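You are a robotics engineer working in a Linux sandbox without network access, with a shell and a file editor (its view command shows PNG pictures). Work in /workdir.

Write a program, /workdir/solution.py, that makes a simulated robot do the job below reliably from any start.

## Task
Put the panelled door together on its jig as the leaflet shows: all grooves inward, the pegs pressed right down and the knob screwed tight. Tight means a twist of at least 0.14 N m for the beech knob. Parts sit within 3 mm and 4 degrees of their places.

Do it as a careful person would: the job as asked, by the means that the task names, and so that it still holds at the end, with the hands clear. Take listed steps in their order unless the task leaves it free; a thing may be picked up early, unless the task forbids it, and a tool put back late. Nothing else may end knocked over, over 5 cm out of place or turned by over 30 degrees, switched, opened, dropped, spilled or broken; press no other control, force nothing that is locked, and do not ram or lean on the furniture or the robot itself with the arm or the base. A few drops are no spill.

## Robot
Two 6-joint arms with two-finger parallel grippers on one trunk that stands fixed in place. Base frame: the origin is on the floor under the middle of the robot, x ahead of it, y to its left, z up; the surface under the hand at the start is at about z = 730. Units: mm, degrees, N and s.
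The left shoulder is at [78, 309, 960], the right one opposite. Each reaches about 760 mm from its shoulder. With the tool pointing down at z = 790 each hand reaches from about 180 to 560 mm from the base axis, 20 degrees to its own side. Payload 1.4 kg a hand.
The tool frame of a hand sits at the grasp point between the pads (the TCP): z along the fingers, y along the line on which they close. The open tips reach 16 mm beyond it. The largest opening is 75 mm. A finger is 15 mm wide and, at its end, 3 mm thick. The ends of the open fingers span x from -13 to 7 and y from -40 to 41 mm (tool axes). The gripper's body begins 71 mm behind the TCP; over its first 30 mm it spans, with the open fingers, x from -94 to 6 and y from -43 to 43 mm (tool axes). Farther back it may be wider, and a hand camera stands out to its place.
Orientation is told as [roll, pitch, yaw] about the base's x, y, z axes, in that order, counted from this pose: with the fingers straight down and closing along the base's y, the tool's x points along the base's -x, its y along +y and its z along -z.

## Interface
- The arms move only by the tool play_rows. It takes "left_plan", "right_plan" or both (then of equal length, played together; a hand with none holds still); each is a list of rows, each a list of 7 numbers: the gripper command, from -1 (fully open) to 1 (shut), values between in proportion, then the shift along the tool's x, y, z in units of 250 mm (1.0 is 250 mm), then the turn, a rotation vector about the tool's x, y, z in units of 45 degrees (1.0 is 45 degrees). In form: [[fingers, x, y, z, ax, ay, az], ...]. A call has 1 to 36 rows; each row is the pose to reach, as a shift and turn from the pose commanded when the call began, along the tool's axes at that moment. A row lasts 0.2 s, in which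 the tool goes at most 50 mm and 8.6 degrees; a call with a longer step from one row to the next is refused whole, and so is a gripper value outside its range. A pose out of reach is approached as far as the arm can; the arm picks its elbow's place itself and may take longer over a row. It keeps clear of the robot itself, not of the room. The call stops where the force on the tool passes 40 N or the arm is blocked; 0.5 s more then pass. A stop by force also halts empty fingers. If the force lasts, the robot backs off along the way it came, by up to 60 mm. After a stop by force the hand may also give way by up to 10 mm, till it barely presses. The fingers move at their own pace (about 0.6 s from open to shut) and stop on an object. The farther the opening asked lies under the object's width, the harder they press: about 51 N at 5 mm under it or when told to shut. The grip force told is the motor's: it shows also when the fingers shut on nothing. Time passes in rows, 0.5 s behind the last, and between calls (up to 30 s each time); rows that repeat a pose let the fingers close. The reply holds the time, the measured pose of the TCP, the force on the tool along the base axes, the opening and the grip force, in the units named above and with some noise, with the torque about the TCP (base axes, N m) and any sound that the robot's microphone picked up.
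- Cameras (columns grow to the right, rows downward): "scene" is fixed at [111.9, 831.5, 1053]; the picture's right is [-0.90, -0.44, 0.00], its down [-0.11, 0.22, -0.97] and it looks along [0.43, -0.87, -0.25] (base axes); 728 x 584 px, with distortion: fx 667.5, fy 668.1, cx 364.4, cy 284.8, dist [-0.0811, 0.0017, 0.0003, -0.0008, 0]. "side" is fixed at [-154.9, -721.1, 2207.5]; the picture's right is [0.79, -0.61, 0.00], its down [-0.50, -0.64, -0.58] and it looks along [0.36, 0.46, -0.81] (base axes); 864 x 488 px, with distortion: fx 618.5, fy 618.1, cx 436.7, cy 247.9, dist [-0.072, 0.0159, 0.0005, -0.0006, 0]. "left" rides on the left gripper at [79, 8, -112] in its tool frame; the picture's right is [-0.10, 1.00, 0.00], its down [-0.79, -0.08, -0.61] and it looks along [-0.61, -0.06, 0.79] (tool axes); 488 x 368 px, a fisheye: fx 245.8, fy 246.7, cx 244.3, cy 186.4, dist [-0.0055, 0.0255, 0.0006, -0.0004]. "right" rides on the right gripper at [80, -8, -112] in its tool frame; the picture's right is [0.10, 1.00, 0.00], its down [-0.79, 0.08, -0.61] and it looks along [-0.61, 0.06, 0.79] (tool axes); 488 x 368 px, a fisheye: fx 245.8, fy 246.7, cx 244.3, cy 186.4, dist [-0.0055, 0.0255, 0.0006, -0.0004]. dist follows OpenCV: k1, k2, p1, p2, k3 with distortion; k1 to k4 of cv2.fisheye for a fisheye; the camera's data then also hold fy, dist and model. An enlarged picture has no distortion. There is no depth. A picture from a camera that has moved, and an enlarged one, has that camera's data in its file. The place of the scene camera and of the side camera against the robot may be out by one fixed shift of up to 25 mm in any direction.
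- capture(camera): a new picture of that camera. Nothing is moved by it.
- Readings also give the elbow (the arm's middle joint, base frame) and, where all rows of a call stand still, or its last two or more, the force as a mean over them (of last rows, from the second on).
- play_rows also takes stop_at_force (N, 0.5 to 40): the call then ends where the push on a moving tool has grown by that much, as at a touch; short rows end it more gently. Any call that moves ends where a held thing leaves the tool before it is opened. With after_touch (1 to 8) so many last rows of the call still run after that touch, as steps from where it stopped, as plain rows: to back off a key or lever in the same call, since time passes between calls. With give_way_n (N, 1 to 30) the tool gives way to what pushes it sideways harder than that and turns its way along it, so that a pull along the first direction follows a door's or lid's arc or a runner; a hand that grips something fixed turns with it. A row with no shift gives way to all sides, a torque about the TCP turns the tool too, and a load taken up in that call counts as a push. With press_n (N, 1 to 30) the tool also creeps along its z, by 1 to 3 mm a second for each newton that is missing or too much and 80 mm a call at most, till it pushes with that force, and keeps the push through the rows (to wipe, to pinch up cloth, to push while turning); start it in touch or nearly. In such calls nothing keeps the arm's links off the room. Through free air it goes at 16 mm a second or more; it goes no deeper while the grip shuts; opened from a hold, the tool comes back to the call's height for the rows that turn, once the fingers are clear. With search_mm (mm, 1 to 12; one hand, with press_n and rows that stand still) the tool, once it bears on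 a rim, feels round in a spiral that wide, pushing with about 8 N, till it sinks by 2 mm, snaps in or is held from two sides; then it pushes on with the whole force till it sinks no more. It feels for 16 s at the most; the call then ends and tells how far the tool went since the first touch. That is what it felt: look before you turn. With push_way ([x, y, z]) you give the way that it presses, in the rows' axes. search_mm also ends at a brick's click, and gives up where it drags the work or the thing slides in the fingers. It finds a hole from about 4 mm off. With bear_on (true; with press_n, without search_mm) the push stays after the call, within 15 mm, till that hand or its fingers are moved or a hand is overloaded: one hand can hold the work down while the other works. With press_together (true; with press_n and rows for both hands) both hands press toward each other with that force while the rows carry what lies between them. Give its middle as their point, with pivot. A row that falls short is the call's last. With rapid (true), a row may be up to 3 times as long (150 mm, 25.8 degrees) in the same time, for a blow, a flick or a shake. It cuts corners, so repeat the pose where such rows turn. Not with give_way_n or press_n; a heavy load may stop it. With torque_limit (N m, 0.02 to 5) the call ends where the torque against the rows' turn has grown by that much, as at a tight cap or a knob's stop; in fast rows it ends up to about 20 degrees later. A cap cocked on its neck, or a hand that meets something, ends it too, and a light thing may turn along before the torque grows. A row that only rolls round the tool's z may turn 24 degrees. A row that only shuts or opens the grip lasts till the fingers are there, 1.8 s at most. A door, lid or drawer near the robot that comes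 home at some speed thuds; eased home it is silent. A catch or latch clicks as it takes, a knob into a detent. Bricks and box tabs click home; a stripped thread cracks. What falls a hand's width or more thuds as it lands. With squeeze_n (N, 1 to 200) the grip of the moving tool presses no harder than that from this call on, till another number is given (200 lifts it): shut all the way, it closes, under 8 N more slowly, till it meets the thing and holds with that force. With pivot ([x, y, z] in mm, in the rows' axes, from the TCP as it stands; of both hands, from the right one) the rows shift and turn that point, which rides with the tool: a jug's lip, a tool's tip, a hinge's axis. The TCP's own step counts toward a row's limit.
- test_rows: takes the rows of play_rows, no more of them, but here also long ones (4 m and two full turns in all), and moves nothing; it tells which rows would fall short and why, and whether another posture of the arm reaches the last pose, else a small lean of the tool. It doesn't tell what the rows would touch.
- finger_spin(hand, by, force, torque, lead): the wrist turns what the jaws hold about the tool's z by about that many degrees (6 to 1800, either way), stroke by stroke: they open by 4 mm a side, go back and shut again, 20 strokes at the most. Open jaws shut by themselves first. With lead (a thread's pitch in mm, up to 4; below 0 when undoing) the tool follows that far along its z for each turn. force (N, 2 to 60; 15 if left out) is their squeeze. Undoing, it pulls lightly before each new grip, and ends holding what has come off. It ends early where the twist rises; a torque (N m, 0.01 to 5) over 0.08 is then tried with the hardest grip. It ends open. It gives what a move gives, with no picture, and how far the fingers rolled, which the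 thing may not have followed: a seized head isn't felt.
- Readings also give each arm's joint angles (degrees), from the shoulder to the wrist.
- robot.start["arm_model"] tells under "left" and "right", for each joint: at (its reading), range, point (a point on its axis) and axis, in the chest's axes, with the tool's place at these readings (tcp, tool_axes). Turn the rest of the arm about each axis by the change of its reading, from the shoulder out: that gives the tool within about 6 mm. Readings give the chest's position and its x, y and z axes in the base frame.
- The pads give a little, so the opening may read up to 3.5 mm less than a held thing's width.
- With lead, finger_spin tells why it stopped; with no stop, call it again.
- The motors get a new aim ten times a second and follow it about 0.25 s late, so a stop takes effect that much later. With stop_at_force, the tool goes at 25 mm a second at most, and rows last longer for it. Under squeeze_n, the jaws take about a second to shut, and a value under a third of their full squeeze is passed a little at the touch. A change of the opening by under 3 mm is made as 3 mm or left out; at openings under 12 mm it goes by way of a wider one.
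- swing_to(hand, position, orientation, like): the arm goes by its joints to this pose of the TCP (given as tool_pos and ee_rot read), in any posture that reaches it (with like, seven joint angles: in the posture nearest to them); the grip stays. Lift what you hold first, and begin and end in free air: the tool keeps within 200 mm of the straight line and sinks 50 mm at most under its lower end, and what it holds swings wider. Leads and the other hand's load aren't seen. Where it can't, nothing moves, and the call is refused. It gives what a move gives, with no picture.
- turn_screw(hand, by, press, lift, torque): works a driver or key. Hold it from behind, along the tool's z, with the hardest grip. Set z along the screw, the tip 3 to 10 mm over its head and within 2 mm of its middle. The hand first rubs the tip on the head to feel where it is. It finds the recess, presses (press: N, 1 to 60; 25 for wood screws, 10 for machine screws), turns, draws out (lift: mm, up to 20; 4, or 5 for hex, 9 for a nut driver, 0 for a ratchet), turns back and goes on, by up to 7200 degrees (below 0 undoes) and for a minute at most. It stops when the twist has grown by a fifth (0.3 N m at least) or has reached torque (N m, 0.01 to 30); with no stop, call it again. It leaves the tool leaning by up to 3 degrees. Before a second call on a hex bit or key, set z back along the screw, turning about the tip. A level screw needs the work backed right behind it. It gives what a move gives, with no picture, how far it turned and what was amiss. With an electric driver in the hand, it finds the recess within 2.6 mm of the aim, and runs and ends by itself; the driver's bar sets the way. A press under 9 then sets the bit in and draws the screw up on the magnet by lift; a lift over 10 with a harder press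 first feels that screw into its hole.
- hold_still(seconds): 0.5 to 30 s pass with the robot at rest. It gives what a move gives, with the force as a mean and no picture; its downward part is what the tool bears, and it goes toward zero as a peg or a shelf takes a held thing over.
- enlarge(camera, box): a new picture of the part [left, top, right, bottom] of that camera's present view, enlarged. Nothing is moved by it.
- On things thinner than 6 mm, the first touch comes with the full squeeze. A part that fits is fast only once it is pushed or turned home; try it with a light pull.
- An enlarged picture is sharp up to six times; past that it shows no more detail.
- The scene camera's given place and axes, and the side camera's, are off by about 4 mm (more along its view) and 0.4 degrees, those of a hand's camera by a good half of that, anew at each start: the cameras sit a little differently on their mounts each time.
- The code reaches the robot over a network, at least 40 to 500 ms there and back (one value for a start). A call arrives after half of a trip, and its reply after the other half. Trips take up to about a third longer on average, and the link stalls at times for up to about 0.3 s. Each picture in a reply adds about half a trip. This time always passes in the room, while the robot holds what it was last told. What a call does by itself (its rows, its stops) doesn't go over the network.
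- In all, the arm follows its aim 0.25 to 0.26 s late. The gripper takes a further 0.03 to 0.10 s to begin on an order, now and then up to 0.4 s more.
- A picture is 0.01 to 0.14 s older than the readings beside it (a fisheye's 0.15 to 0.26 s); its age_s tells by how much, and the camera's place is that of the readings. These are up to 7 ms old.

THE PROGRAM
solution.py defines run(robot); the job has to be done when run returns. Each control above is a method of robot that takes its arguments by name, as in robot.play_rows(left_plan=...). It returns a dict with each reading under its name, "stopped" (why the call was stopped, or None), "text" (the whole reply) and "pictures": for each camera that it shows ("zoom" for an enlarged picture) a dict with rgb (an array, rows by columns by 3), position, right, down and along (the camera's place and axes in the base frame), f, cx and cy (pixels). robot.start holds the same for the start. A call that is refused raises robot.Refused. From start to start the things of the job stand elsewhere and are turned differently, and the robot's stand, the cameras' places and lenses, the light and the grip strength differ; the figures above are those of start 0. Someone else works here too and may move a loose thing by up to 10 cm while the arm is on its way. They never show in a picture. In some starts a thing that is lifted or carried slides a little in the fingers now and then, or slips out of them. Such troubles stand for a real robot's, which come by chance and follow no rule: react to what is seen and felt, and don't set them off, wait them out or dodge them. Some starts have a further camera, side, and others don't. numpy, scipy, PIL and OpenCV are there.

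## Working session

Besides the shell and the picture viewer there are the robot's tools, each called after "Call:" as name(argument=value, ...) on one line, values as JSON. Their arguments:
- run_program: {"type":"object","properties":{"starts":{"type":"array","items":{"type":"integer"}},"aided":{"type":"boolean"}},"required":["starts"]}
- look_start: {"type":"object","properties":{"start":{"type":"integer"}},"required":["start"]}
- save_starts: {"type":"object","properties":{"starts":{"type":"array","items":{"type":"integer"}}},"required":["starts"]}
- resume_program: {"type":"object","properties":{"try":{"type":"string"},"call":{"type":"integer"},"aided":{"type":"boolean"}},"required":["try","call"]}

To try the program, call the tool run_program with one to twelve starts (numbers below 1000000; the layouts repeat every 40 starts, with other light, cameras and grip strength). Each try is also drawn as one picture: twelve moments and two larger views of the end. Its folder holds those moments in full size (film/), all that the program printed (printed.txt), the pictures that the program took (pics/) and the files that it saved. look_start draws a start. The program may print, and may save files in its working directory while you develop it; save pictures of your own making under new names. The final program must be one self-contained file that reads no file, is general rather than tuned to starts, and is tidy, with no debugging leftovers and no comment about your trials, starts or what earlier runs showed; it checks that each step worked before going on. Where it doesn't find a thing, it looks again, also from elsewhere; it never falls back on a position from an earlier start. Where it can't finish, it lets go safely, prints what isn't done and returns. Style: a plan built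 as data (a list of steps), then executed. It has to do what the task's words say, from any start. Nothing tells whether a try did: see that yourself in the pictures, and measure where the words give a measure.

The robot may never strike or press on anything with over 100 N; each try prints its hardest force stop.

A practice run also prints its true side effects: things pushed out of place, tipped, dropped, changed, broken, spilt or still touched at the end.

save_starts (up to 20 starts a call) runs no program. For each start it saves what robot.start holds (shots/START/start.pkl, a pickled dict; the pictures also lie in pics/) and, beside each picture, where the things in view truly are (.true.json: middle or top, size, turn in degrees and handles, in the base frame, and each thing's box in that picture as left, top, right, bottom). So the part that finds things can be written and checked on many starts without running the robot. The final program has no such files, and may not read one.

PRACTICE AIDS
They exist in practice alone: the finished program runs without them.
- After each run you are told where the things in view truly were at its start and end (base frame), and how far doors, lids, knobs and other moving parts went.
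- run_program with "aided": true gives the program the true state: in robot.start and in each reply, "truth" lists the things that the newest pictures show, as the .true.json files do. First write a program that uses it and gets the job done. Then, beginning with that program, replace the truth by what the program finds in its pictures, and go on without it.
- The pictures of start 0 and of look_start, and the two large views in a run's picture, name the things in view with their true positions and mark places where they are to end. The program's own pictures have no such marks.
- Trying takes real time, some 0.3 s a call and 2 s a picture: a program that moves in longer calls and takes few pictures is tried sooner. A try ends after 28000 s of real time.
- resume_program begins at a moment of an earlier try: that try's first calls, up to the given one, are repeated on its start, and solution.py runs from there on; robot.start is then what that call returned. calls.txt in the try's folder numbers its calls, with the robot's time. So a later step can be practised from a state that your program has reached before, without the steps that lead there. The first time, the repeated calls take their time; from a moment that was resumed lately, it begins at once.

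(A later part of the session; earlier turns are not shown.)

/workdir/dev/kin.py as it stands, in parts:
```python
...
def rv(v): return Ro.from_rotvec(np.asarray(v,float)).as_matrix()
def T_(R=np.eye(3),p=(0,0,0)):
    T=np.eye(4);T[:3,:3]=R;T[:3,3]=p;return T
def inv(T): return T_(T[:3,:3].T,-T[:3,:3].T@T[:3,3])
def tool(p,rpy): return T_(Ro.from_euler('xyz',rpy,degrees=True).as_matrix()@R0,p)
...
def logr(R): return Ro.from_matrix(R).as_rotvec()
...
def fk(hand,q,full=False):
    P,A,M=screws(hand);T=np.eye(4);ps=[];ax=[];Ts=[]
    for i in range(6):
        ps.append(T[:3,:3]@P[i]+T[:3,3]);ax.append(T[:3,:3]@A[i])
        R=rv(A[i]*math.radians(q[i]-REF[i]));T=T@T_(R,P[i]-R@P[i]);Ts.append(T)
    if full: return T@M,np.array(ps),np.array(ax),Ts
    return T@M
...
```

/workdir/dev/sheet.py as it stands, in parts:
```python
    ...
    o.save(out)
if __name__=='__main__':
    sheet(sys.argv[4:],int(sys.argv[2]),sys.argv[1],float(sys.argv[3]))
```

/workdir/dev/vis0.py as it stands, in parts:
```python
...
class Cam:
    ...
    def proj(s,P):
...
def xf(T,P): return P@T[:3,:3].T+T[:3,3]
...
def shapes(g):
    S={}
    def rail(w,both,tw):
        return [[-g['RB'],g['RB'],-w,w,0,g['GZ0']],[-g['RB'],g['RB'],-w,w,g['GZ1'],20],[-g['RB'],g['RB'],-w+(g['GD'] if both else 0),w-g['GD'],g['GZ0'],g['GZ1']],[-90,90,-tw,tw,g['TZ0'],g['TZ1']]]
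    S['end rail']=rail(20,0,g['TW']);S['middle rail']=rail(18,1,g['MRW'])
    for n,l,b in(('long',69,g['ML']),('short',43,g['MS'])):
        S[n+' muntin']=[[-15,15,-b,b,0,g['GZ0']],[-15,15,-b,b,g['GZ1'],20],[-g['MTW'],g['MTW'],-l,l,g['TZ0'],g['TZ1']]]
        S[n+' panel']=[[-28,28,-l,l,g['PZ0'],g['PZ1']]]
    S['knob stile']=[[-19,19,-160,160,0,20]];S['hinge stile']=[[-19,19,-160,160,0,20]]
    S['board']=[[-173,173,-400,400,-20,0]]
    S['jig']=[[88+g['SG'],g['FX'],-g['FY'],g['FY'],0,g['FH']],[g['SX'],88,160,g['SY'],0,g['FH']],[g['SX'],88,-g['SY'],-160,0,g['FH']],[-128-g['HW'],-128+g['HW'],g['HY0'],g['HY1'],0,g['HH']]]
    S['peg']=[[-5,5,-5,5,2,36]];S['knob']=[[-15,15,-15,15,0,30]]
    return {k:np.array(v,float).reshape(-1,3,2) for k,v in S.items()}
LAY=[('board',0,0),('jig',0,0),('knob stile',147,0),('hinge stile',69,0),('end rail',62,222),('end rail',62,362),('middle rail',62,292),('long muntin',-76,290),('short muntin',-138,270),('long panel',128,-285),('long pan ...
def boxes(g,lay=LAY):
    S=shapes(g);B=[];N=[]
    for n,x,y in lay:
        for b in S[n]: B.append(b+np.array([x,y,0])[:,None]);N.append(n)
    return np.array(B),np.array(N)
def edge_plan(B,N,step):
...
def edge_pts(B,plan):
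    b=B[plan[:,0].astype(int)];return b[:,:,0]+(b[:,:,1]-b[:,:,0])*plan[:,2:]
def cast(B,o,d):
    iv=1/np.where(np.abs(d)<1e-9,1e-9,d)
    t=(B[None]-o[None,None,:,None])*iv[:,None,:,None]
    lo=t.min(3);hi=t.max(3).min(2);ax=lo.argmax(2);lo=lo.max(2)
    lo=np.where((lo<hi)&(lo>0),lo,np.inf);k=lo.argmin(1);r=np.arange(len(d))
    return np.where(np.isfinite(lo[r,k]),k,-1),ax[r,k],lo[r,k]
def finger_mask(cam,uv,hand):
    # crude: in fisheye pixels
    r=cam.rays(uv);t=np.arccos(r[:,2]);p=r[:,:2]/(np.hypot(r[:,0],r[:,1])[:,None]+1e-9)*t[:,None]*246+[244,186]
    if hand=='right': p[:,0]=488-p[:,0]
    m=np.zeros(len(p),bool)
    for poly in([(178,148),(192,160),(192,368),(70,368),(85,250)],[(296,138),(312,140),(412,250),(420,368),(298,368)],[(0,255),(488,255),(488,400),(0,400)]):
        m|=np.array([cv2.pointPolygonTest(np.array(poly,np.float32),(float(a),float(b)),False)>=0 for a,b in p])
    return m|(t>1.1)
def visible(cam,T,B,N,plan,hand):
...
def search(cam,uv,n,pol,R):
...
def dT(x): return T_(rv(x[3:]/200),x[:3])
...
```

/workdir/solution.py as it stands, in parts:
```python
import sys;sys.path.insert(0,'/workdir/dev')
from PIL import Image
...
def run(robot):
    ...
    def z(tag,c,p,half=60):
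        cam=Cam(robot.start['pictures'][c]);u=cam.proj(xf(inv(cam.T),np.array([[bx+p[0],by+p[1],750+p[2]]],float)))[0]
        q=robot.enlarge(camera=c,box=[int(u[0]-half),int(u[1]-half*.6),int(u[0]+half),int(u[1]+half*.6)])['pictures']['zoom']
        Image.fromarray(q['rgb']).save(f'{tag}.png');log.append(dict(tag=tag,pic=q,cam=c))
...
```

View /tmp/o2.png

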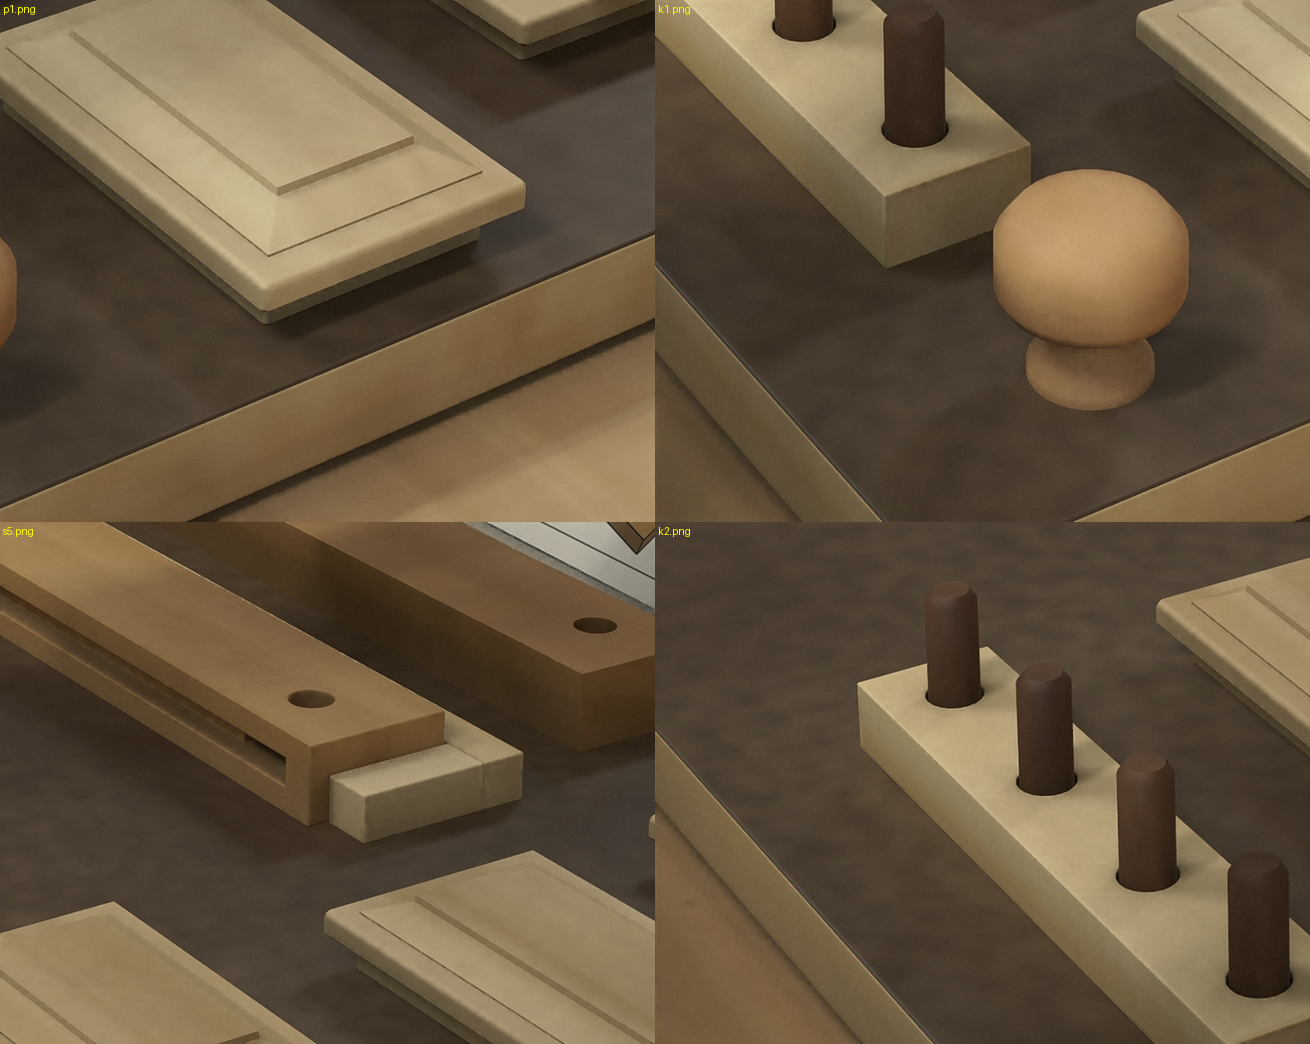

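```bash
cd /workdir; cat > dev/ba.py <<'E'
import sys;sys.path.insert(0,'/workdir/dev')
from vis0 import *
import vis0,pickle
from PIL import Image
np.set_printoptions(precision=2,suppress=True,linewidth=160)
G=dict(RB=62,TW=11,TZ0=7,TZ1=13,GD=7,GZ0=6,GZ1=14,ML=63,MS=37,MTW=8,PZ0=7,PZ1=13,FX=100,FH=12,SY=172,SX=56,HW=13,HY0=-334,HY1=-190,HH=14,MRW=11,SG=0,SY0=160.5,
 RW=20,MW=18,RL=90,RH=20,SW=19,SL=160,SH=20,PW=28,PL=69,PS=43,UW=15,UH=20,UL=69,US=43,SGY=152,SGD=7,SZ0=6,SZ1=14,MO=12,HR=5.5,HX=0,HY=140,KX=0,TR=6.5,TX=79,PB=5,BX=173,BY=400)
def shapes(g):
    S={}
    def rail(w,both,tw):
        return [[-g['RB'],g['RB'],-w,w,0,g['GZ0']],[-g['RB'],g['RB'],-w,w,g['GZ1'],g['RH']],[-g['RB'],g['RB'],-w+(g['GD'] if both else 0),w-g['GD'],g['GZ0'],g['GZ1']],[-g['RL'],g['RL'],-tw,tw,g['TZ0'],g['TZ1']]]
    S['end rail']=rail(g['RW'],0,g['TW']);S['middle rail']=rail(g['MW'],1,g['MRW'])
    for n,l,b,pl in(('long',g['UL'],g['ML'],g['PL']),('short',g['US'],g['MS'],g['PS'])):
        S[n+' muntin']=[[-g['UW'],g['UW'],-b,b,0,g['GZ0']],[-g['UW'],g['UW'],-b,b,g['GZ1'],g['UH']],[-g['MTW'],g['MTW'],-l,l,g['TZ0'],g['TZ1']]]
        S[n+' panel']=[[-g['PW'],g['PW'],-pl,pl,g['PZ0'],g['PZ1']],[-28+g['PB'],28-g['PB'],-pl+g['PB'],pl-g['PB'],0,7]]
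    w,l=g['SW'],g['SL'];m=g['MO']
    st=np.array([[-w,w,-l,l,0,g['SZ0']],[-w,w,-l,l,g['SZ1'],g['SH']],[-w,w,-l,-g['SGY'],g['SZ0'],g['SZ1']],[-w,w,g['SGY'],l,g['SZ0'],g['SZ1']],[-w+g['SGD'],w,-140+m,26-m,g['SZ0'],g['SZ1']],[-w+g['SGD'],w,26+m,140-m,g['SZ0'],g['SZ1']],[12,w,-l,l,g['SZ0'],g['SZ1']]])
    S['hinge stile']=st;k=st.copy();k[:,:2]=-st[:,1::-1];S['knob stile']=k
    S['board']=[[-g['BX'],g['BX'],-g['BY'],g['BY'],-20,0]]
    S['jig']=[[88+g['SG'],g['FX'],-g['SY'],g['SY'],0,g['FH']],[g['SX'],88+g['SG'],g['SY0'],g['SY'],0,g['FH']],[g['SX'],88+g['SG'],-g['SY'],-g['SY0'],0,g['FH']],[-128-g['HW'],-128+g['HW'],g['HY0'],g['HY1'],0,g['HH']]]
    S['peg']=[[-5,5,-5,5,2,36]];S['knob']=[[-15,15,-15,15,0,30]]
    return {k:np.array(v,float).reshape(-1,3,2) for k,v in S.items()}
vis0.shapes=shapes
A=np.arange(16)*np.pi/8;U=np.c_[np.cos(A),np.sin(A),0*A]
def circles(g):
    C=[]
    for s in(-1,1):
        C+=[[69+g['HX'],s*g['HY'],g['SH'],g['HR']],[147+g['KX'],s*g['HY'],g['SH'],g['HR']],[62+s*g['TX'],222,g['TZ1'],g['TR']],[62+s*g['TX'],362,g['TZ1'],g['TR']]]
    C=np.array(C);return (C[:,None,:3]+C[:,None,3:]*U).reshape(-1,3),np.tile(U,(len(C),1))
def meas(cam,T,g,lay,plan,hand,R):
    B,N=boxes(g,lay);i,n,pol,sil=visible(cam,T,B,N,plan,hand);P=edge_pts(B,plan)
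    Q,V=circles(g);Ti=inv(T);uq=cam.proj(xf(Ti,Q));d=Q-T[:3,3];L=np.linalg.norm(d,axis=1)
    ok=(uq>5).all(1)&(uq[:,0]<cam.w-6)&(uq[:,1]<cam.h-6)&(np.abs(cast(B,T[:3,3],d/L[:,None])[2]-L)<1)&(xf(Ti,Q)[:,2]>20)
    j=np.nonzero(ok)[0]
    if hand: j=j[~finger_mask(cam,uq[j],hand)]
    t=cam.proj(xf(Ti,Q[j]+.1*np.c_[-V[j,1],V[j,0],V[j,2]]))-uq[j];m=np.c_[-t[:,1],t[:,0]];m/=np.linalg.norm(m,axis=1,keepdims=True)
    m*=np.sign(((cam.proj(xf(Ti,Q[j]+.1*V[j]))-uq[j])*m).sum(1))[:,None]
    idx=np.r_[i,len(P)+j];n=np.r_[n,m];pol=np.r_[pol,np.ones(len(j))];uv=cam.proj(xf(Ti,np.r_[P,Q][idx]))
    d,st=search(cam,uv,n,pol,R);return idx,n,(uv*n).sum(1)+d,st
def allpts(g,lay,plan): return np.r_[edge_pts(boxes(g,lay)[0],plan),circles(g)[0]]
def refit(cams,T,g,lay,plan,hand,Rs):
    P=allpts(g,lay,plan)
    for R in Rs:
        M=[meas(c,T,g,lay,plan,hand,max(2.5,R*c.f[0]/cams[0].f[0])) for c in cams[:1 if R>3 else 99]]
        for it in range(4):
            f=lambda x:np.concatenate([((c.proj(xf(inv(T@dT(x)),P[m[0]]))*m[1]).sum(1)-m[2])*(cams[0].f[0]/c.f[0]) for c,m in zip(cams,M)])
            r=f(np.zeros(6));J=np.stack([(f(e*1e-3)-r)/1e-3 for e in np.eye(6)],1);st=np.concatenate([m[3] for m in M])
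            w=np.clip(st/20,0,1)**2/(1+(r/(R/(2+it)))**2)**2
            T=T@dT(-np.linalg.solve(J.T@(J*w[:,None])+np.eye(6)*.02*(R/3)**2,J.T@(w*r)))
    return T,np.mean(np.abs(r)<.6)
if __name__=='__main__':
    V=[]
    TB=T_(p=[385,105,750]);res=pickle.load(open('/tmp/res6.pkl','rb'));log=pickle.load(open('/workdir/runs/006_start1/log.pkl','rb'))
    for e in log:
        lay=[l for l in LAY if l[0]!='long muntin'] if e['tag'] not in 'abcd' else LAY
        cams=[Cam(p) for p in e['pics']];T=inv(TB)@cams[0].T
        L=e['hand']=='left';T=T_(rv(np.radians([0,-2.5,2.5] if L else [-2.4,-1.1,.4]))@T[:3,:3],T[:3,3]+([-6,1,0] if L else [-2,2,-1]))
        V.append(dict(tag=e['tag'],cams=cams,T=T,lay=lay,hand=e['hand'],Rs=(10,7,5,3,2)))
    for s,b in((6,(335,5)),(27,(435,105))):
        st=pickle.load(open(f'/workdir/shots/{s}/start.pkl','rb'));lg=pickle.load(open(f'/workdir/runs/007_start{s}/log.pkl','rb'))
        for c in('scene','side'):
            cams=[Cam(st['pictures'][c])]+[Cam(e['pic']) for e in lg if e['cam']==c]
            V.append(dict(tag=f'{s}{c}',cams=cams,T=inv(T_(p=[*b,750]))@cams[0].T,lay=LAY,hand=None,Rs=(25,18,12,8,5,4,2,1)))
    for v in V:
        v['plan']=edge_plan(*boxes(G,v['lay']),5);v['T'],q=refit(v['cams'],v['T'],G,v['lay'],v['plan'],v['hand'],v['Rs']);v['q']=q;print(v['tag'],round(q,2),end='; ')
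    V=[v for v in V if v['q']>.55];K=list(G);G0=dict(G)
    for rnd,R in enumerate((6,4,3,2.5)):
        for v in V: v['M']=[meas(c,v['T'],G,v['lay'],v['plan'],v['hand'],R if k else max(2.5,R/2)) for k,c in enumerate(v['cams'])]
        for it in range(3):
            n=len(K)+6*len(V);H=np.zeros((n,n));b=np.zeros(n);cache={}
            for a,v in enumerate(V):
                key=len(v['lay'])
                if key not in cache: cache[key]=[allpts(G,v['lay'],v['plan'])]+[allpts({**G,k:G[k]+1e-3},v['lay'],v['plan']) for k in K]
                Ps=cache[key]
                for c,m in zip(v['cams'],v['M']):
                    f=lambda T,P:(c.proj(xf(inv(T),P[m[0]]))*m[1]).sum(1)-m[2]
                    r=f(v['T'],Ps[0]);J=np.stack([(f(v['T'],P)-r)/1e-3 for P in Ps[1:]]+[(f(v['T']@dT(e*1e-3),Ps[0])-r)/1e-3 for e in np.eye(6)],1)
                    w=np.clip(m[3]/20,0,1)**2/(1+(r/(R/(2+it)))**2)**2;ix=np.r_[:len(K),len(K)+6*a+np.arange(6)]
                    H[np.ix_(ix,ix)]+=J.T@(J*w[:,None]);b[ix]+=J.T@(w*r)
            H+=np.eye(n)*.05;x=-np.linalg.solve(H,b)
            for k,d in zip(K,x): G[k]+=d
            for a,v in enumerate(V): v['T']=v['T']@dT(x[len(K)+6*a:][:6])
        sd=np.sqrt(np.diag(np.linalg.inv(H)))
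    print();print(' '.join(f'{k}={G[k]:.2f}({s:.2f})' for k,s in zip(K,sd)))
    pickle.dump((G,{v['tag']:v['T'] for v in V}),open('/workdir/dev/ba.pkl','wb'))
E
time python3 dev/ba.py
```

```text
a 0.76; b 0.69; c 0.77; d 0.68; e 0.69; f 0.57; g 0.68; h 0.66; i 0.64; j 0.69; l 0.76; m 0.63; Traceback (most recent call last):
  File "/workdir/dev/ba.py", line 65, in <module>
    v['plan']=edge_plan(*boxes(G,v['lay']),5);v['T'],q=refit(v['cams'],v['T'],G,v['lay'],v['plan'],v['hand'],v['Rs']);v['q']=q;print(v['tag'],round(q,2),end='; ')
                                                       ~~~~~^^^^^^^^^^^^^^^^^^^^^^^^^^^^^^^^^^^^^^^^^^^^^^^^^^^^^^^^^
  File "/workdir/dev/ba.py", line 44, in refit
    M=[meas(c,T,g,lay,plan,hand,max(2.5,R*c.f[0]/cams[0].f[0])) for c in cams[:1 if R>3 else 99]]
       ~~~~^^^^^^^^^^^^^^^^^^^^^^^^^^^^^^^^^^^^^^^^^^^^^^^^^^^^
  File "/workdir/dev/ba.py", line 35, in meas
    if hand: j=j[~finger_mask(cam,uq[j],hand)]
                  ~~~~~~~~~~~^^^^^^^^^^^^^^^^
  File "/workdir/dev/vis0.py", line 74, in finger_mask
    m|=np.array([cv2.pointPolygonTest(np.array(poly,np.float32),(float(a),float(b)),False)>=0 for a,b in p])
TypeError: ufunc 'bitwise_or' not supported for the input types, and the inputs could not be safely coerced to any supported types according to the casting rule ''safe''

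real	0m17.948s
user	0m17.809s
sys	0m0.288s
```

```bash
cd /workdir; sed -i 's/False)>=0 for a,b in p\])/False)>=0 for a,b in p],bool)/' dev/vis0.py; time python3 dev/ba.py
```

```text
a 0.76; b 0.69; c 0.77; d 0.68; e 0.69; f 0.57; g 0.68; h 0.66; i 0.64; j 0.69; l 0.76; m 0.63; o 0.8; p 0.69; q 0.57; r 0.66; s 0.63; t 0.63; 6scene 0.77; 6side 0.76; 27scene 0.72; 27side 0.8; 
RB=61.84(0.03) TW=9.63(0.05) TZ0=7.84(0.06) TZ1=12.34(0.05) GD=7.00(0.14) GZ0=6.17(0.04) GZ1=13.72(0.11) ML=63.61(0.11) MS=37.76(0.12) MTW=8.32(0.12) PZ0=7.83(0.07) PZ1=12.40(0.03) FX=99.93(0.02) FH=11.76(0.03) SY=173.91(0.05) SX=54.99(0.09) HW=13.94(0.03) HY0=-333.27(0.11) HY1=-191.05(0.19) HH=14.40(0.05) MRW=11.60(0.04) SG=0.95(0.06) SY0=160.68(0.08) RW=19.95(0.02) MW=17.92(0.02) RL=89.75(0.04) RH=19.67(0.03) SW=18.95(0.02) SL=160.02(0.04) SH=19.90(0.02) PW=27.73(0.02) PL=68.62(0.05) PS=42.65(0.04) UW=14.84(0.02) UH=19.53(0.07) UL=68.76(0.19) US=42.77(0.16) SGY=151.36(0.45) SGD=7.09(0.14) SZ0=6.18(0.04) SZ1=12.57(0.09) MO=12.47(1.06) HR=5.18(0.02) HX=-3.10(0.06) HY=138.01(0.04) KX=3.07(0.04) TR=5.65(0.06) TX=78.31(0.07) PB=6.21(0.04) BX=172.53(0.03) BY=399.83(0.04)
real	1m13.844s
user	1m16.257s
sys	0m0.616s
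```

```bash
cd /workdir; python3 - <<'E'
import re
s=open('dev/ba.py').read()
s=s.replace("BX=173,BY=400)","BX=173,BY=400,TO=2,TOH=2,SY1=160.5)\nG.update(TW=10,HX=-3,KX=3,HY=138,TX=78,TR=5.7,HR=5.2,SY=174,SG=1,SX=55,HW=14,HY0=-333,HY1=-191,MRW=12,ML=63.7,MS=37.7,PB=6,SGY=149)")
s=s.replace("[-g['RL'],g['RL'],-tw,tw,g['TZ0'],g['TZ1']]]","[-g['RL'],g['RL'],-tw+(0 if both else g['TO']),tw+(0 if both else g['TO']),g['TZ0'],g['TZ1']]]")
s=s.replace("[62+s*g['TX'],222,","[62+s*g['TX'],222+g['TOH'],").replace("[62+s*g['TX'],362,","[62+s*g['TX'],362+g['TOH'],")
s=s.replace("-g['SY'],-g['SY0'],0","-g['SY'],-g['SY1'],0").replace("-140+m,26-m","-138+m-2,26-m").replace("26+m,140-m","26+m,138-m+2")
open('dev/ba.py','w').write(s)
E
python3 dev/ba.py; cat > /tmp/a.py <<'E'
import sys;sys.path.insert(0,'/workdir/dev')
from vis0 import *
import pickle
from PIL import Image
G,Ts=pickle.load(open('/workdir/dev/ba.pkl','rb'))
log={e['tag']:e for e in pickle.load(open('/workdir/runs/006_start1/log.pkl','rb'))}
def plane(cam,T,o,u,v,nu,nv,k=10):
    a,b=np.meshgrid(np.arange(nu*k)/k,np.arange(nv*k)/k);P=np.array(o)+a.reshape(-1,1)*u+b.reshape(-1,1)*v
    q=cam.proj(xf(inv(T),P)).astype(np.float32).reshape(nv*k,nu*k,2)
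    im=cv2.remap(cam.rgb,q[...,0],q[...,1],cv2.INTER_CUBIC);im=(255*(im/255.)**.6).astype(np.uint8)
    for i in range(0,nu,1): im[:4 if i%5 else 10 if i%10 else 18,i*k]=(0,255,255)
    for i in range(0,nv,1): im[i*k,:4 if i%5 else 10]=(0,255,255)
    for i in range(0,nu,10): cv2.putText(im,str(int(np.dot(o,u)+i)),(i*k+2,30),0,.4,(0,255,255))
    return im
ims=[plane(Cam(log[t]['pics'][1]),Ts[t],[x,y0,25],np.array([0,1,0]),np.array([0,0,-1]),60,30) for t,y0 in(('h',110),('i',0),('m',-170)) for x in (50,57)]
Image.fromarray(np.vstack([np.hstack(ims[i:i+2]) for i in(0,2,4)])).save('/tmp/o1.png')
E
python3 /tmp/a.py
```

```text
a 0.87; b 0.76; c 0.88; d 0.71; e 0.75; f 0.68; g 0.81; h 0.73; i 0.7; j 0.84; l 0.88; m 0.72; o 0.87; p 0.71; q 0.68; r 0.76; s 0.65; t 0.79; 6scene 0.82; 6side 0.82; 27scene 0.8; 27side 0.87; 
RB=61.85(0.03) TW=11.60(0.03) TZ0=7.82(0.05) TZ1=12.33(0.04) GD=7.01(0.14) GZ0=6.14(0.04) GZ1=12.92(0.11) ML=63.66(0.11) MS=37.73(0.12) MTW=8.32(0.11) PZ0=7.82(0.07) PZ1=12.39(0.03) FX=99.93(0.02) FH=11.75(0.03) SY=173.92(0.05) SX=54.99(0.09) HW=13.94(0.03) HY0=-333.25(0.11) HY1=-191.06(0.18) HH=14.40(0.05) MRW=11.60(0.04) SG=0.93(0.06) SY0=160.65(0.09) RW=19.94(0.02) MW=17.91(0.02) RL=89.72(0.04) RH=19.66(0.03) SW=18.95(0.02) SL=160.03(0.04) SH=19.90(0.02) PW=27.73(0.02) PL=68.63(0.05) PS=42.66(0.04) UW=14.84(0.02) UH=19.49(0.07) UL=68.69(0.19) US=42.67(0.16) SGY=151.31(0.47) SGD=7.08(0.14) SZ0=6.18(0.04) SZ1=12.57(0.09) MO=12.46(1.05) HR=5.18(0.02) HX=-3.10(0.06) HY=138.03(0.04) KX=3.07(0.04) TR=5.93(0.03) TX=78.15(0.04) PB=6.19(0.04) BX=172.53(0.03) BY=399.82(0.04) TO=2.02(0.04) TOH=2.06(0.04) SY1=160.82(0.12)
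```

View /tmp/o1.png

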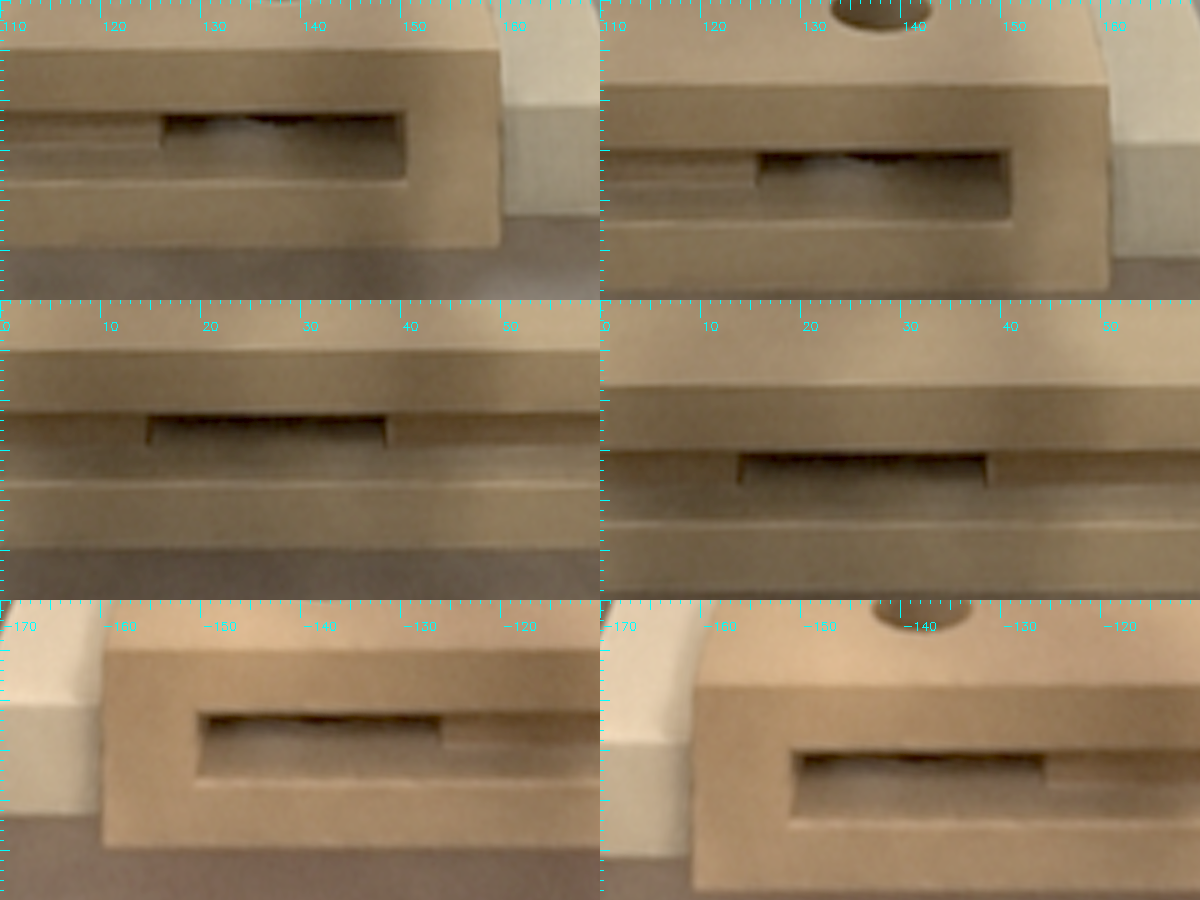

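```bash
cd /workdir; cat >> dev/kin.py <<'E'
LIM=np.array([[-148,173],[-88,118],[2,175],[-88,88],[2,178],[-118,118.]])
def ik(hand,T):
    s=1 if hand=='left' else -1
    x,z=T[:3,0],T[:3,2];W=T[:3,3]-166.3*z-44*x-[60,300*s,960]
    a=math.atan2(W[1],W[0]);e=np.array([math.cos(a),math.sin(a),0]);n=np.array([-e[1],e[0],0])
    b=math.asin(np.clip(z@n,-1,1));ph=math.atan2(-(z@e),-z[2])
    r=math.hypot(W[0],W[1])+74*math.sin(ph)-20;h=W[2]+74*math.cos(ph)
    L1,L2=264,math.hypot(245,60);d=math.hypot(r,h);c=(d*d-L1*L1-L2*L2)/(2*L1*L2)
    if abs(c)>1: return None
    el=math.acos(c);q2=math.atan2(r,h)-math.atan2(L2*math.sin(el),L1+L2*math.cos(el));q3=el+math.atan2(60,245)
    q=np.degrees([-s*a,q2,q3,ph-q2-q3+math.pi,math.pi/2+s*b,0])
    R=fk(hand,q)[:3,:3];q[5]=-s*math.degrees(math.atan2(x@R[:,1],x@R[:,0]))
    return q
def row(C,T,g):
    D=inv(C)@T;return [float(g),*map(float,D[:3,3]/250),*map(float,np.degrees(logr(D[:3,:3]))/45)]
E
cat > solution.py <<'E'
import sys;sys.path.insert(0,'/workdir/dev')
import numpy as np, pickle
from kin import *
np.set_printoptions(precision=2,suppress=True,linewidth=200)
def run(robot):
    bx,by=385,105;h='left';log=[]
    S={}
    def rd(r): return tool(r[h+'_tool_pos'],r[h+'_ee_rot'])
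    def go(T,g=1,n=1,pic=False,tag='',**k):
        C=S['c'];D=inv(C)@T;w=logr(D[:3,:3])
        r=robot.play_rows(left_plan=[row(C,C@T_(rv(w*i/n),D[:3,3]*i/n),g) for i in range(1,n+1)]+([] if k else [row(C,T,g)]*2),**k);S['c']=T
        M=rd(r);print(tag,T[:3,3],M[:3,3]-T[:3,3],ik(h,T)-ik(h,M),r.get(h+'_mean force',r[h+'_ft_force']),r[h+'_moment'],r['stopped'])
        log.append(dict(tag=tag,cmd=T,read=r,pic=robot.capture(camera=h)['pictures'][h] if pic else None));return r
    robot.swing_to(hand='right',position=[300,-330,950],orientation=[0,0,0])
    p=np.array([bx+10,by+130,850.]);robot.swing_to(hand=h,position=list(p),orientation=[0,0,0]);S['c']=tool(p,[0,0,0])
    go(S['c'],n=3);q0=ik(h,S['c']);print(q0)
    for k in [1,2,3,4,5,6,7,8,7,6,5,4,3,2,1,0,-1,-2,-3,-2,-1,0,1,2,3]:
        go(fk(h,q0+k*np.array([.15,.15,-.15,.3,.3,.3])),tag=f'j{k}',pic=k in(8,4,0,-3))
    p=np.array([bx+10,by+130,790.]);go(tool(p,[0,0,0]),n=5,pic=True)
    for z in [780,774,770,766,762,758,754,750,745,740,750,760,770,780]: go(tool([p[0],p[1],z],[0,0,0]),tag='z',pic=z in(780,766,750,740))
    for x in [20,30,35,40,45,50,55,60,70,60,50,40,30]: go(tool([bx+x,p[1]-10,776],[0,0,0]),tag='x',pic=x in(30,50,70))
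    go(tool([bx+20,p[1],850],[0,0,0]),n=4)
    pickle.dump(log,open('log.pkl','wb'))
E
```

```text
(no output)
```

Call:
run_program(starts=[1])

```text
start 1: the program ran to its end; ended at 93 s after 75 calls; force stops 0; side effects: none; picture: runs/008_start1/film.png
truly, at the start (base frame, mm): knob stile middle [532.0, 105.0, 766.0], turned -90.0 degrees; end rail middle [447.0, 327.0, 760.0], turned -90.0 degrees; end rail middle [447.0, 467.0, 760.0], turned -90.0 degrees; middle rail middle [447.0, 397.0, 760.0], turned -90.0 degrees; long muntin middle [309.0, 395.0, 760.0], turned -90.0 degrees; short muntin middle [247.0, 375.0, 760.0], turned -90.0 degrees; long panel middle [513.0, -180.0, 759.0], turned -90.0 degrees; short panel middle [337.0, -127.0, 759.0], turned -90.0 degrees; long panel middle [426.0, -180.0, 759.0], turned -90.0 degrees; short panel middle [337.0, -244.0, 759.0], turned -90.0 degrees; walnut peg middle [257.0, -100.0, 769.0], turned -90.0 degrees; walnut peg middle [257.0, -138.0, 769.0], turned -90.0 degrees; walnut peg middle [257.0, -176.0, 769.0], turned -90.0 degrees; walnut peg middle [257.0, -214.0, 769.0], turned -90.0 degrees; beech knob middle [257.0, -267.0, 765.0], turned -90.0 degrees; door jig board middle [385.0, 105.0, 747.0], turned -90.0 degrees
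truly, at the end (base frame, mm): knob stile middle [532.0, 105.0, 766.0], turned -90.0 degrees; end rail middle [447.0, 327.0, 760.0], turned -90.0 degrees; end rail middle [447.0, 467.0, 760.0], turned -90.0 degrees; middle rail middle [447.0, 397.0, 760.0], turned -90.0 degrees; long muntin middle [309.0, 395.0, 760.0], turned -90.0 degrees; short muntin middle [247.0, 375.0, 760.0], turned -90.0 degrees; long panel middle [513.0, -180.0, 759.0], turned -90.0 degrees; short panel middle [337.0, -127.0, 759.0], turned -90.0 degrees; long panel middle [426.0, -180.0, 759.0], turned -90.0 degrees; short panel middle [337.0, -244.0, 759.0], turned -90.0 degrees; walnut peg middle [257.0, -100.0, 769.0], turned -90.0 degrees; walnut peg middle [257.0, -138.0, 769.0], turned -90.0 degrees; walnut peg middle [257.0, -176.0, 769.0], turned -90.0 degrees; walnut peg middle [257.0, -214.0, 769.0], turned -90.0 degrees; beech knob middle [257.0, -267.0, 765.0], turned -90.0 degrees; hinge stile middle [455.0, 105.0, 760.0], turned -90.0 degrees

z [395. 235. 750.] [ 2.7 -0.1 15.3] [-0.07  2.06  0.75 -2.36 -0.28 -0.07] [-0.92, 0.18, 8.13] [0.07, 0.03, -0.01] None
z [395. 235. 745.] [ 2.9 -0.3 20.1] [-0.05  2.73  0.91 -3.17 -0.18 -0.05] [-1.44, 0.65, 10.6] [0.02, 0.06, 0.0] None
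z [395. 235. 740.] [ 2.8 -0.4 24.9] [-0.07  3.46  0.98 -3.96 -0.18 -0.07] [-1.67, 0.54, 13.92] [0.01, 0.05, 0.0] None
z [395. 235. 750.] [ 2.9 -0.3 15.2] [-0.05  2.02  0.8  -2.34 -0.18 -0.05] [-0.24, 0.18, 8.61] [0.0, 0.01, 0.01] None
z [395. 235. 760.] [ 2.8 -0.5  5.6] [-0.08  0.68  0.49 -0.69 -0.18 -0.08] [0.42, -0.13, 3.84] [0.02, 0.01, -0.02] None
z [395. 235. 770.] [-0.6  0.5 -3.7] [-0.01 -0.65  0.06  0.26 -0.15 -0.  ] [0.78, -0.38, -0.3] [0.02, -0.01, 0.01] None
z [395. 235. 780.] [-4.2  1.3 -5.9] [ 0.02 -0.79 -0.46  0.31 -0.14  0.02] [-0.08, 0.0, -0.86] [0.01, -0.02, 0.0] None
x [405. 225. 776.] [1.7 2.2 2.4] [ 0.31  0.57 -0.25  0.27 -0.11  0.31] [-1.24, 0.07, 0.32] [0.01, -0.02, -0.02] None
x [415. 225. 776.] [0.4 1.2 2. ] [ 0.12  0.54 -0.36  0.2  -0.17  0.02] [-1.03, 0.23, -0.01] [-0.01, 0.01, -0.01] None
x [420. 225. 776.] [0.7 0.8 2.1] [ 0.07  0.57 -0.38  0.28 -0.19 -0.13] [-1.27, 0.02, 0.53] [0.0, -0.02, -0.02] None
x [425. 225. 776.] [-0.1  0.4  2.8] [ 0.01  0.61 -0.32 -0.02 -0.15 -0.19] [-1.43, 0.11, 0.6] [0.01, -0.03, 0.0] None
x [430. 225. 776.] [-4.6  0.7  3.1] [-0.08  0.77 -0.7  -0.61 -0.2  -0.28] [-2.15, -0.03, 0.93] [-0.02, 0.0, 0.01] None
x [435. 225. 776.] [-9.2  0.8  3.5] [-0.15  0.7  -0.73 -1.62 -0.1  -0.24] [-3.06, 0.36, 0.44] [0.02, 0.01, 0.02] None
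x [440. 225. 776.] [-13.8   0.7   3.8] [-0.29  0.68 -0.87 -2.48 -0.12 -0.28] [-3.26, -0.02, 0.69] [-0.02, 0.0, -0.01] None
x [445. 225. 776.] [-18.4   0.9   4.2] [-0.29  0.62 -0.95 -3.42  0.06 -0.27] [-4.17, -0.28, 1.3] [0.01, 0.01, 0.04] None
x [455. 225. 776.] [-27.2   0.8   5.4] [-0.45  0.61 -1.21 -5.16  0.21 -0.3 ] [-5.39, -0.2, 1.72] [0.01, -0.01, -0.01] None
x [445. 225. 776.] [-18.    0.8   4.8] [-0.26 -0.05  0.27 -4.66  0.18 -0.13] [-0.61, -0.32, 3.31] [0.02, -0.02, 0.01] None
x [435. 225. 776.] [-8.8  0.4  4.3] [-0.09  0.09  0.44 -2.83  0.21  0.02] [0.23, -0.56, 3.14] [0.04, -0.02, -0.02] None
x [425. 225. 776.] [-1.8  0.1  1. ] [ 0.01 -0.33  0.69 -1.25  0.16  0.21] [1.01, -0.36, 1.72] [0.02, -0.01, 0.01] None
x [415. 225. 776.] [-1.9  0.9 -3.7] [ 0.17 -0.84  0.33 -0.37  0.26  0.27] [1.62, -0.47, -0.41] [0.0, 0.05, -0.04] None
 [405. 235. 850.] [-3.3 -1.2 -5.2] [-0.15 -0.52 -0.59  0.34  0.23 -0.15] [-0.01, -0.18, -0.57] [0.0, -0.05, 0.02] None
```

```bash
cd /workdir; cat runs/008*/printed.txt | head -32
```

```text
 [395. 235. 850.] [ 0.5 -0.1 -0.2] [ 0.   -0.03  0.01  0.11 -0.02 -0.1 ] [0.61, -0.03, 0.2] [0.01, 0.0, -0.02] None
[ 9.73 30.05 96.63 53.32 90.    9.73]
j1 [394.33 234.86 849.85] [ 0.57 -0.06  0.05] [ 0.04  0.13 -0.14  0.28  0.1   0.09] [0.23, -0.06, 0.07] [0.0, 0.0, 0.0] None
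j2 [393.66 234.73 849.7 ] [1.04 0.27 0.2 ] [ 0.16  0.31 -0.34  0.58  0.3   0.46] [0.07, -0.15, 0.0] [0.01, 0.03, 0.0] None
j3 [392.99 234.6  849.56] [-1.69  0.3   0.84] [ 0.16  0.4  -0.44  0.02  0.36  0.11] [-1.29, 0.37, -0.14] [-0.02, 0.02, 0.02] None
j4 [392.33 234.48 849.42] [-0.93  0.42  0.98] [ 0.3   0.53 -0.55  0.31  0.66  0.5 ] [-1.09, 0.44, -0.08] [0.0, 0.01, -0.01] None
j5 [391.67 234.35 849.29] [-0.87  0.05  1.61] [ 0.22  0.66 -0.58  0.3   0.5   0.07] [-0.26, 0.31, 0.09] [-0.02, 0.0, -0.02] None
j6 [391.01 234.23 849.17] [-0.41  0.47  1.63] [ 0.19  0.68 -0.57  0.38  0.33  0.29] [-1.14, 0.51, -0.02] [0.01, -0.02, -0.01] None
j7 [390.36 234.12 849.06] [-0.96  0.58  1.34] [ 0.19  0.42 -0.32  0.01  0.36  0.44] [-1.13, 0.45, 0.07] [-0.03, 0.02, 0.0] None
j8 [389.7  234.   848.95] [-0.4   0.7   1.95] [ 0.22  0.56 -0.34  0.1   0.28  0.21] [-0.74, 0.35, -0.12] [-0.04, -0.01, -0.04] None
j7 [390.36 234.12 849.06] [-0.06  0.28  1.44] [ 0.09  0.36 -0.17  0.04  0.04 -0.17] [-0.2, 0.3, -0.09] [-0.04, -0.05, -0.03] None
j6 [391.01 234.23 849.17] [-0.21  0.27  1.23] [-0.08  0.2   0.   -0.16 -0.29 -0.18] [-0.09, -0.01, 0.23] [0.03, 0.0, 0.02] None
j5 [391.67 234.35 849.29] [-0.07  0.45  0.41] [-0.04  0.08 -0.02 -0.06 -0.34 -0.4 ] [0.4, -0.2, 0.11] [0.0, -0.01, 0.03] None
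j4 [392.33 234.48 849.42] [-0.23  0.72  0.18] [-0.14 -0.06  0.11 -0.22 -0.57 -0.24] [0.72, -0.11, 0.03] [0.04, 0.0, 0.04] None
j3 [392.99 234.6  849.56] [-0.69  0.1  -0.86] [-0.19 -0.17  0.01 -0.11 -0.41 -0.14] [0.68, -0.18, -0.08] [-0.04, 0.02, 0.0] None
j2 [393.66 234.73 849.7 ] [-0.76 -0.23 -1.1 ] [-0.13 -0.28  0.11 -0.2  -0.23 -0.33] [0.31, -0.46, 0.15] [-0.01, -0.02, -0.03] None
j1 [394.33 234.86 849.85] [-1.13  0.04 -2.05] [-0.2  -0.43  0.08 -0.18 -0.37 -0.05] [0.5, -0.37, -0.07] [0.02, -0.02, 0.0] None
j0 [395. 235. 850.] [ 0.2 -0.3 -2.8] [-0.25 -0.55  0.13  0.14 -0.46 -0.15] [1.45, -0.43, -0.04] [0.02, -0.01, 0.0] None
j-1 [395.67 235.14 850.16] [-0.37 -0.04 -2.86] [-0.12 -0.71  0.31 -0.19 -0.25 -0.17] [0.69, -0.34, -0.15] [-0.01, 0.01, 0.01] None
j-2 [396.35 235.28 850.33] [-0.35 -0.48 -2.63] [-0.23 -0.68  0.32 -0.21 -0.4  -0.43] [1.44, -0.25, -0.19] [-0.03, 0.02, 0.02] None
j-3 [397.03 235.43 850.5 ] [-0.93 -0.43 -2.7 ] [-0.29 -0.53  0.09 -0.08 -0.45 -0.24] [0.9, -0.1, -0.19] [0.03, -0.01, -0.01] None
j-2 [396.35 235.28 850.33] [-0.85 -0.18 -2.43] [-0.17 -0.45  0.03 -0.02 -0.22  0.03] [0.14, 0.07, -0.1] [0.02, 0.0, 0.0] None
j-1 [395.67 235.14 850.16] [-1.87 -0.24 -2.16] [-0.07 -0.32 -0.13 -0.09  0.05 -0.02] [-0.25, 0.07, -0.48] [-0.05, 0.01, 0.03] None
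j0 [395. 235. 850.] [-1.2 -0.6 -1.8] [-0.06 -0.19 -0.2   0.13  0.25  0.34] [0.14, -0.08, -0.24] [-0.03, 0.02, -0.03] None
j1 [394.33 234.86 849.85] [-0.93 -0.06 -1.55] [ 0.02  0.02 -0.42  0.37  0.15  0.17] [0.22, -0.11, -0.09] [0.0, 0.02, -0.01] None
j2 [393.66 234.73 849.7 ] [-1.86  0.27 -0.9 ] [ 0.15  0.07 -0.39  0.08  0.44  0.45] [-0.92, 0.33, -0.26] [-0.01, 0.03, -0.05] None
j3 [392.99 234.6  849.56] [-1.19  0.1  -0.76] [ 0.17  0.26 -0.59  0.43  0.44  0.22] [0.02, 0.53, 0.02] [-0.02, 0.02, 0.0] None
 [395. 235. 790.] [2.1 0.  4.4] [-0.07  0.64  0.22 -0.3  -0.3  -0.16] [0.01, -0.1, 0.61] [0.02, 0.0, 0.0] None
z [395. 235. 780.] [ 2.7 -0.4  4.5] [-0.12  0.56  0.39 -0.39 -0.3  -0.12] [-0.08, 0.03, 0.58] [0.02, 0.01, -0.04] None
z [395. 235. 774.] [ 2.9 -0.2  4.4] [-0.04  0.55  0.39 -0.36 -0.2  -0.04] [-0.14, 0.2, 0.52] [0.02, -0.01, 0.0] None
z [395. 235. 770.] [ 2.4 -0.5  4.2] [-0.14  0.6   0.25 -0.28 -0.3  -0.14] [-0.22, 0.38, 0.25] [-0.01, 0.02, 0.03] None
z [395. 235. 766.] [ 2.5 -0.5  4.6] [-0.1   0.74  0.13 -0.19 -0.22 -0.1 ] [-0.48, 0.08, 0.68] [0.03, 0.03, -0.01] None
```

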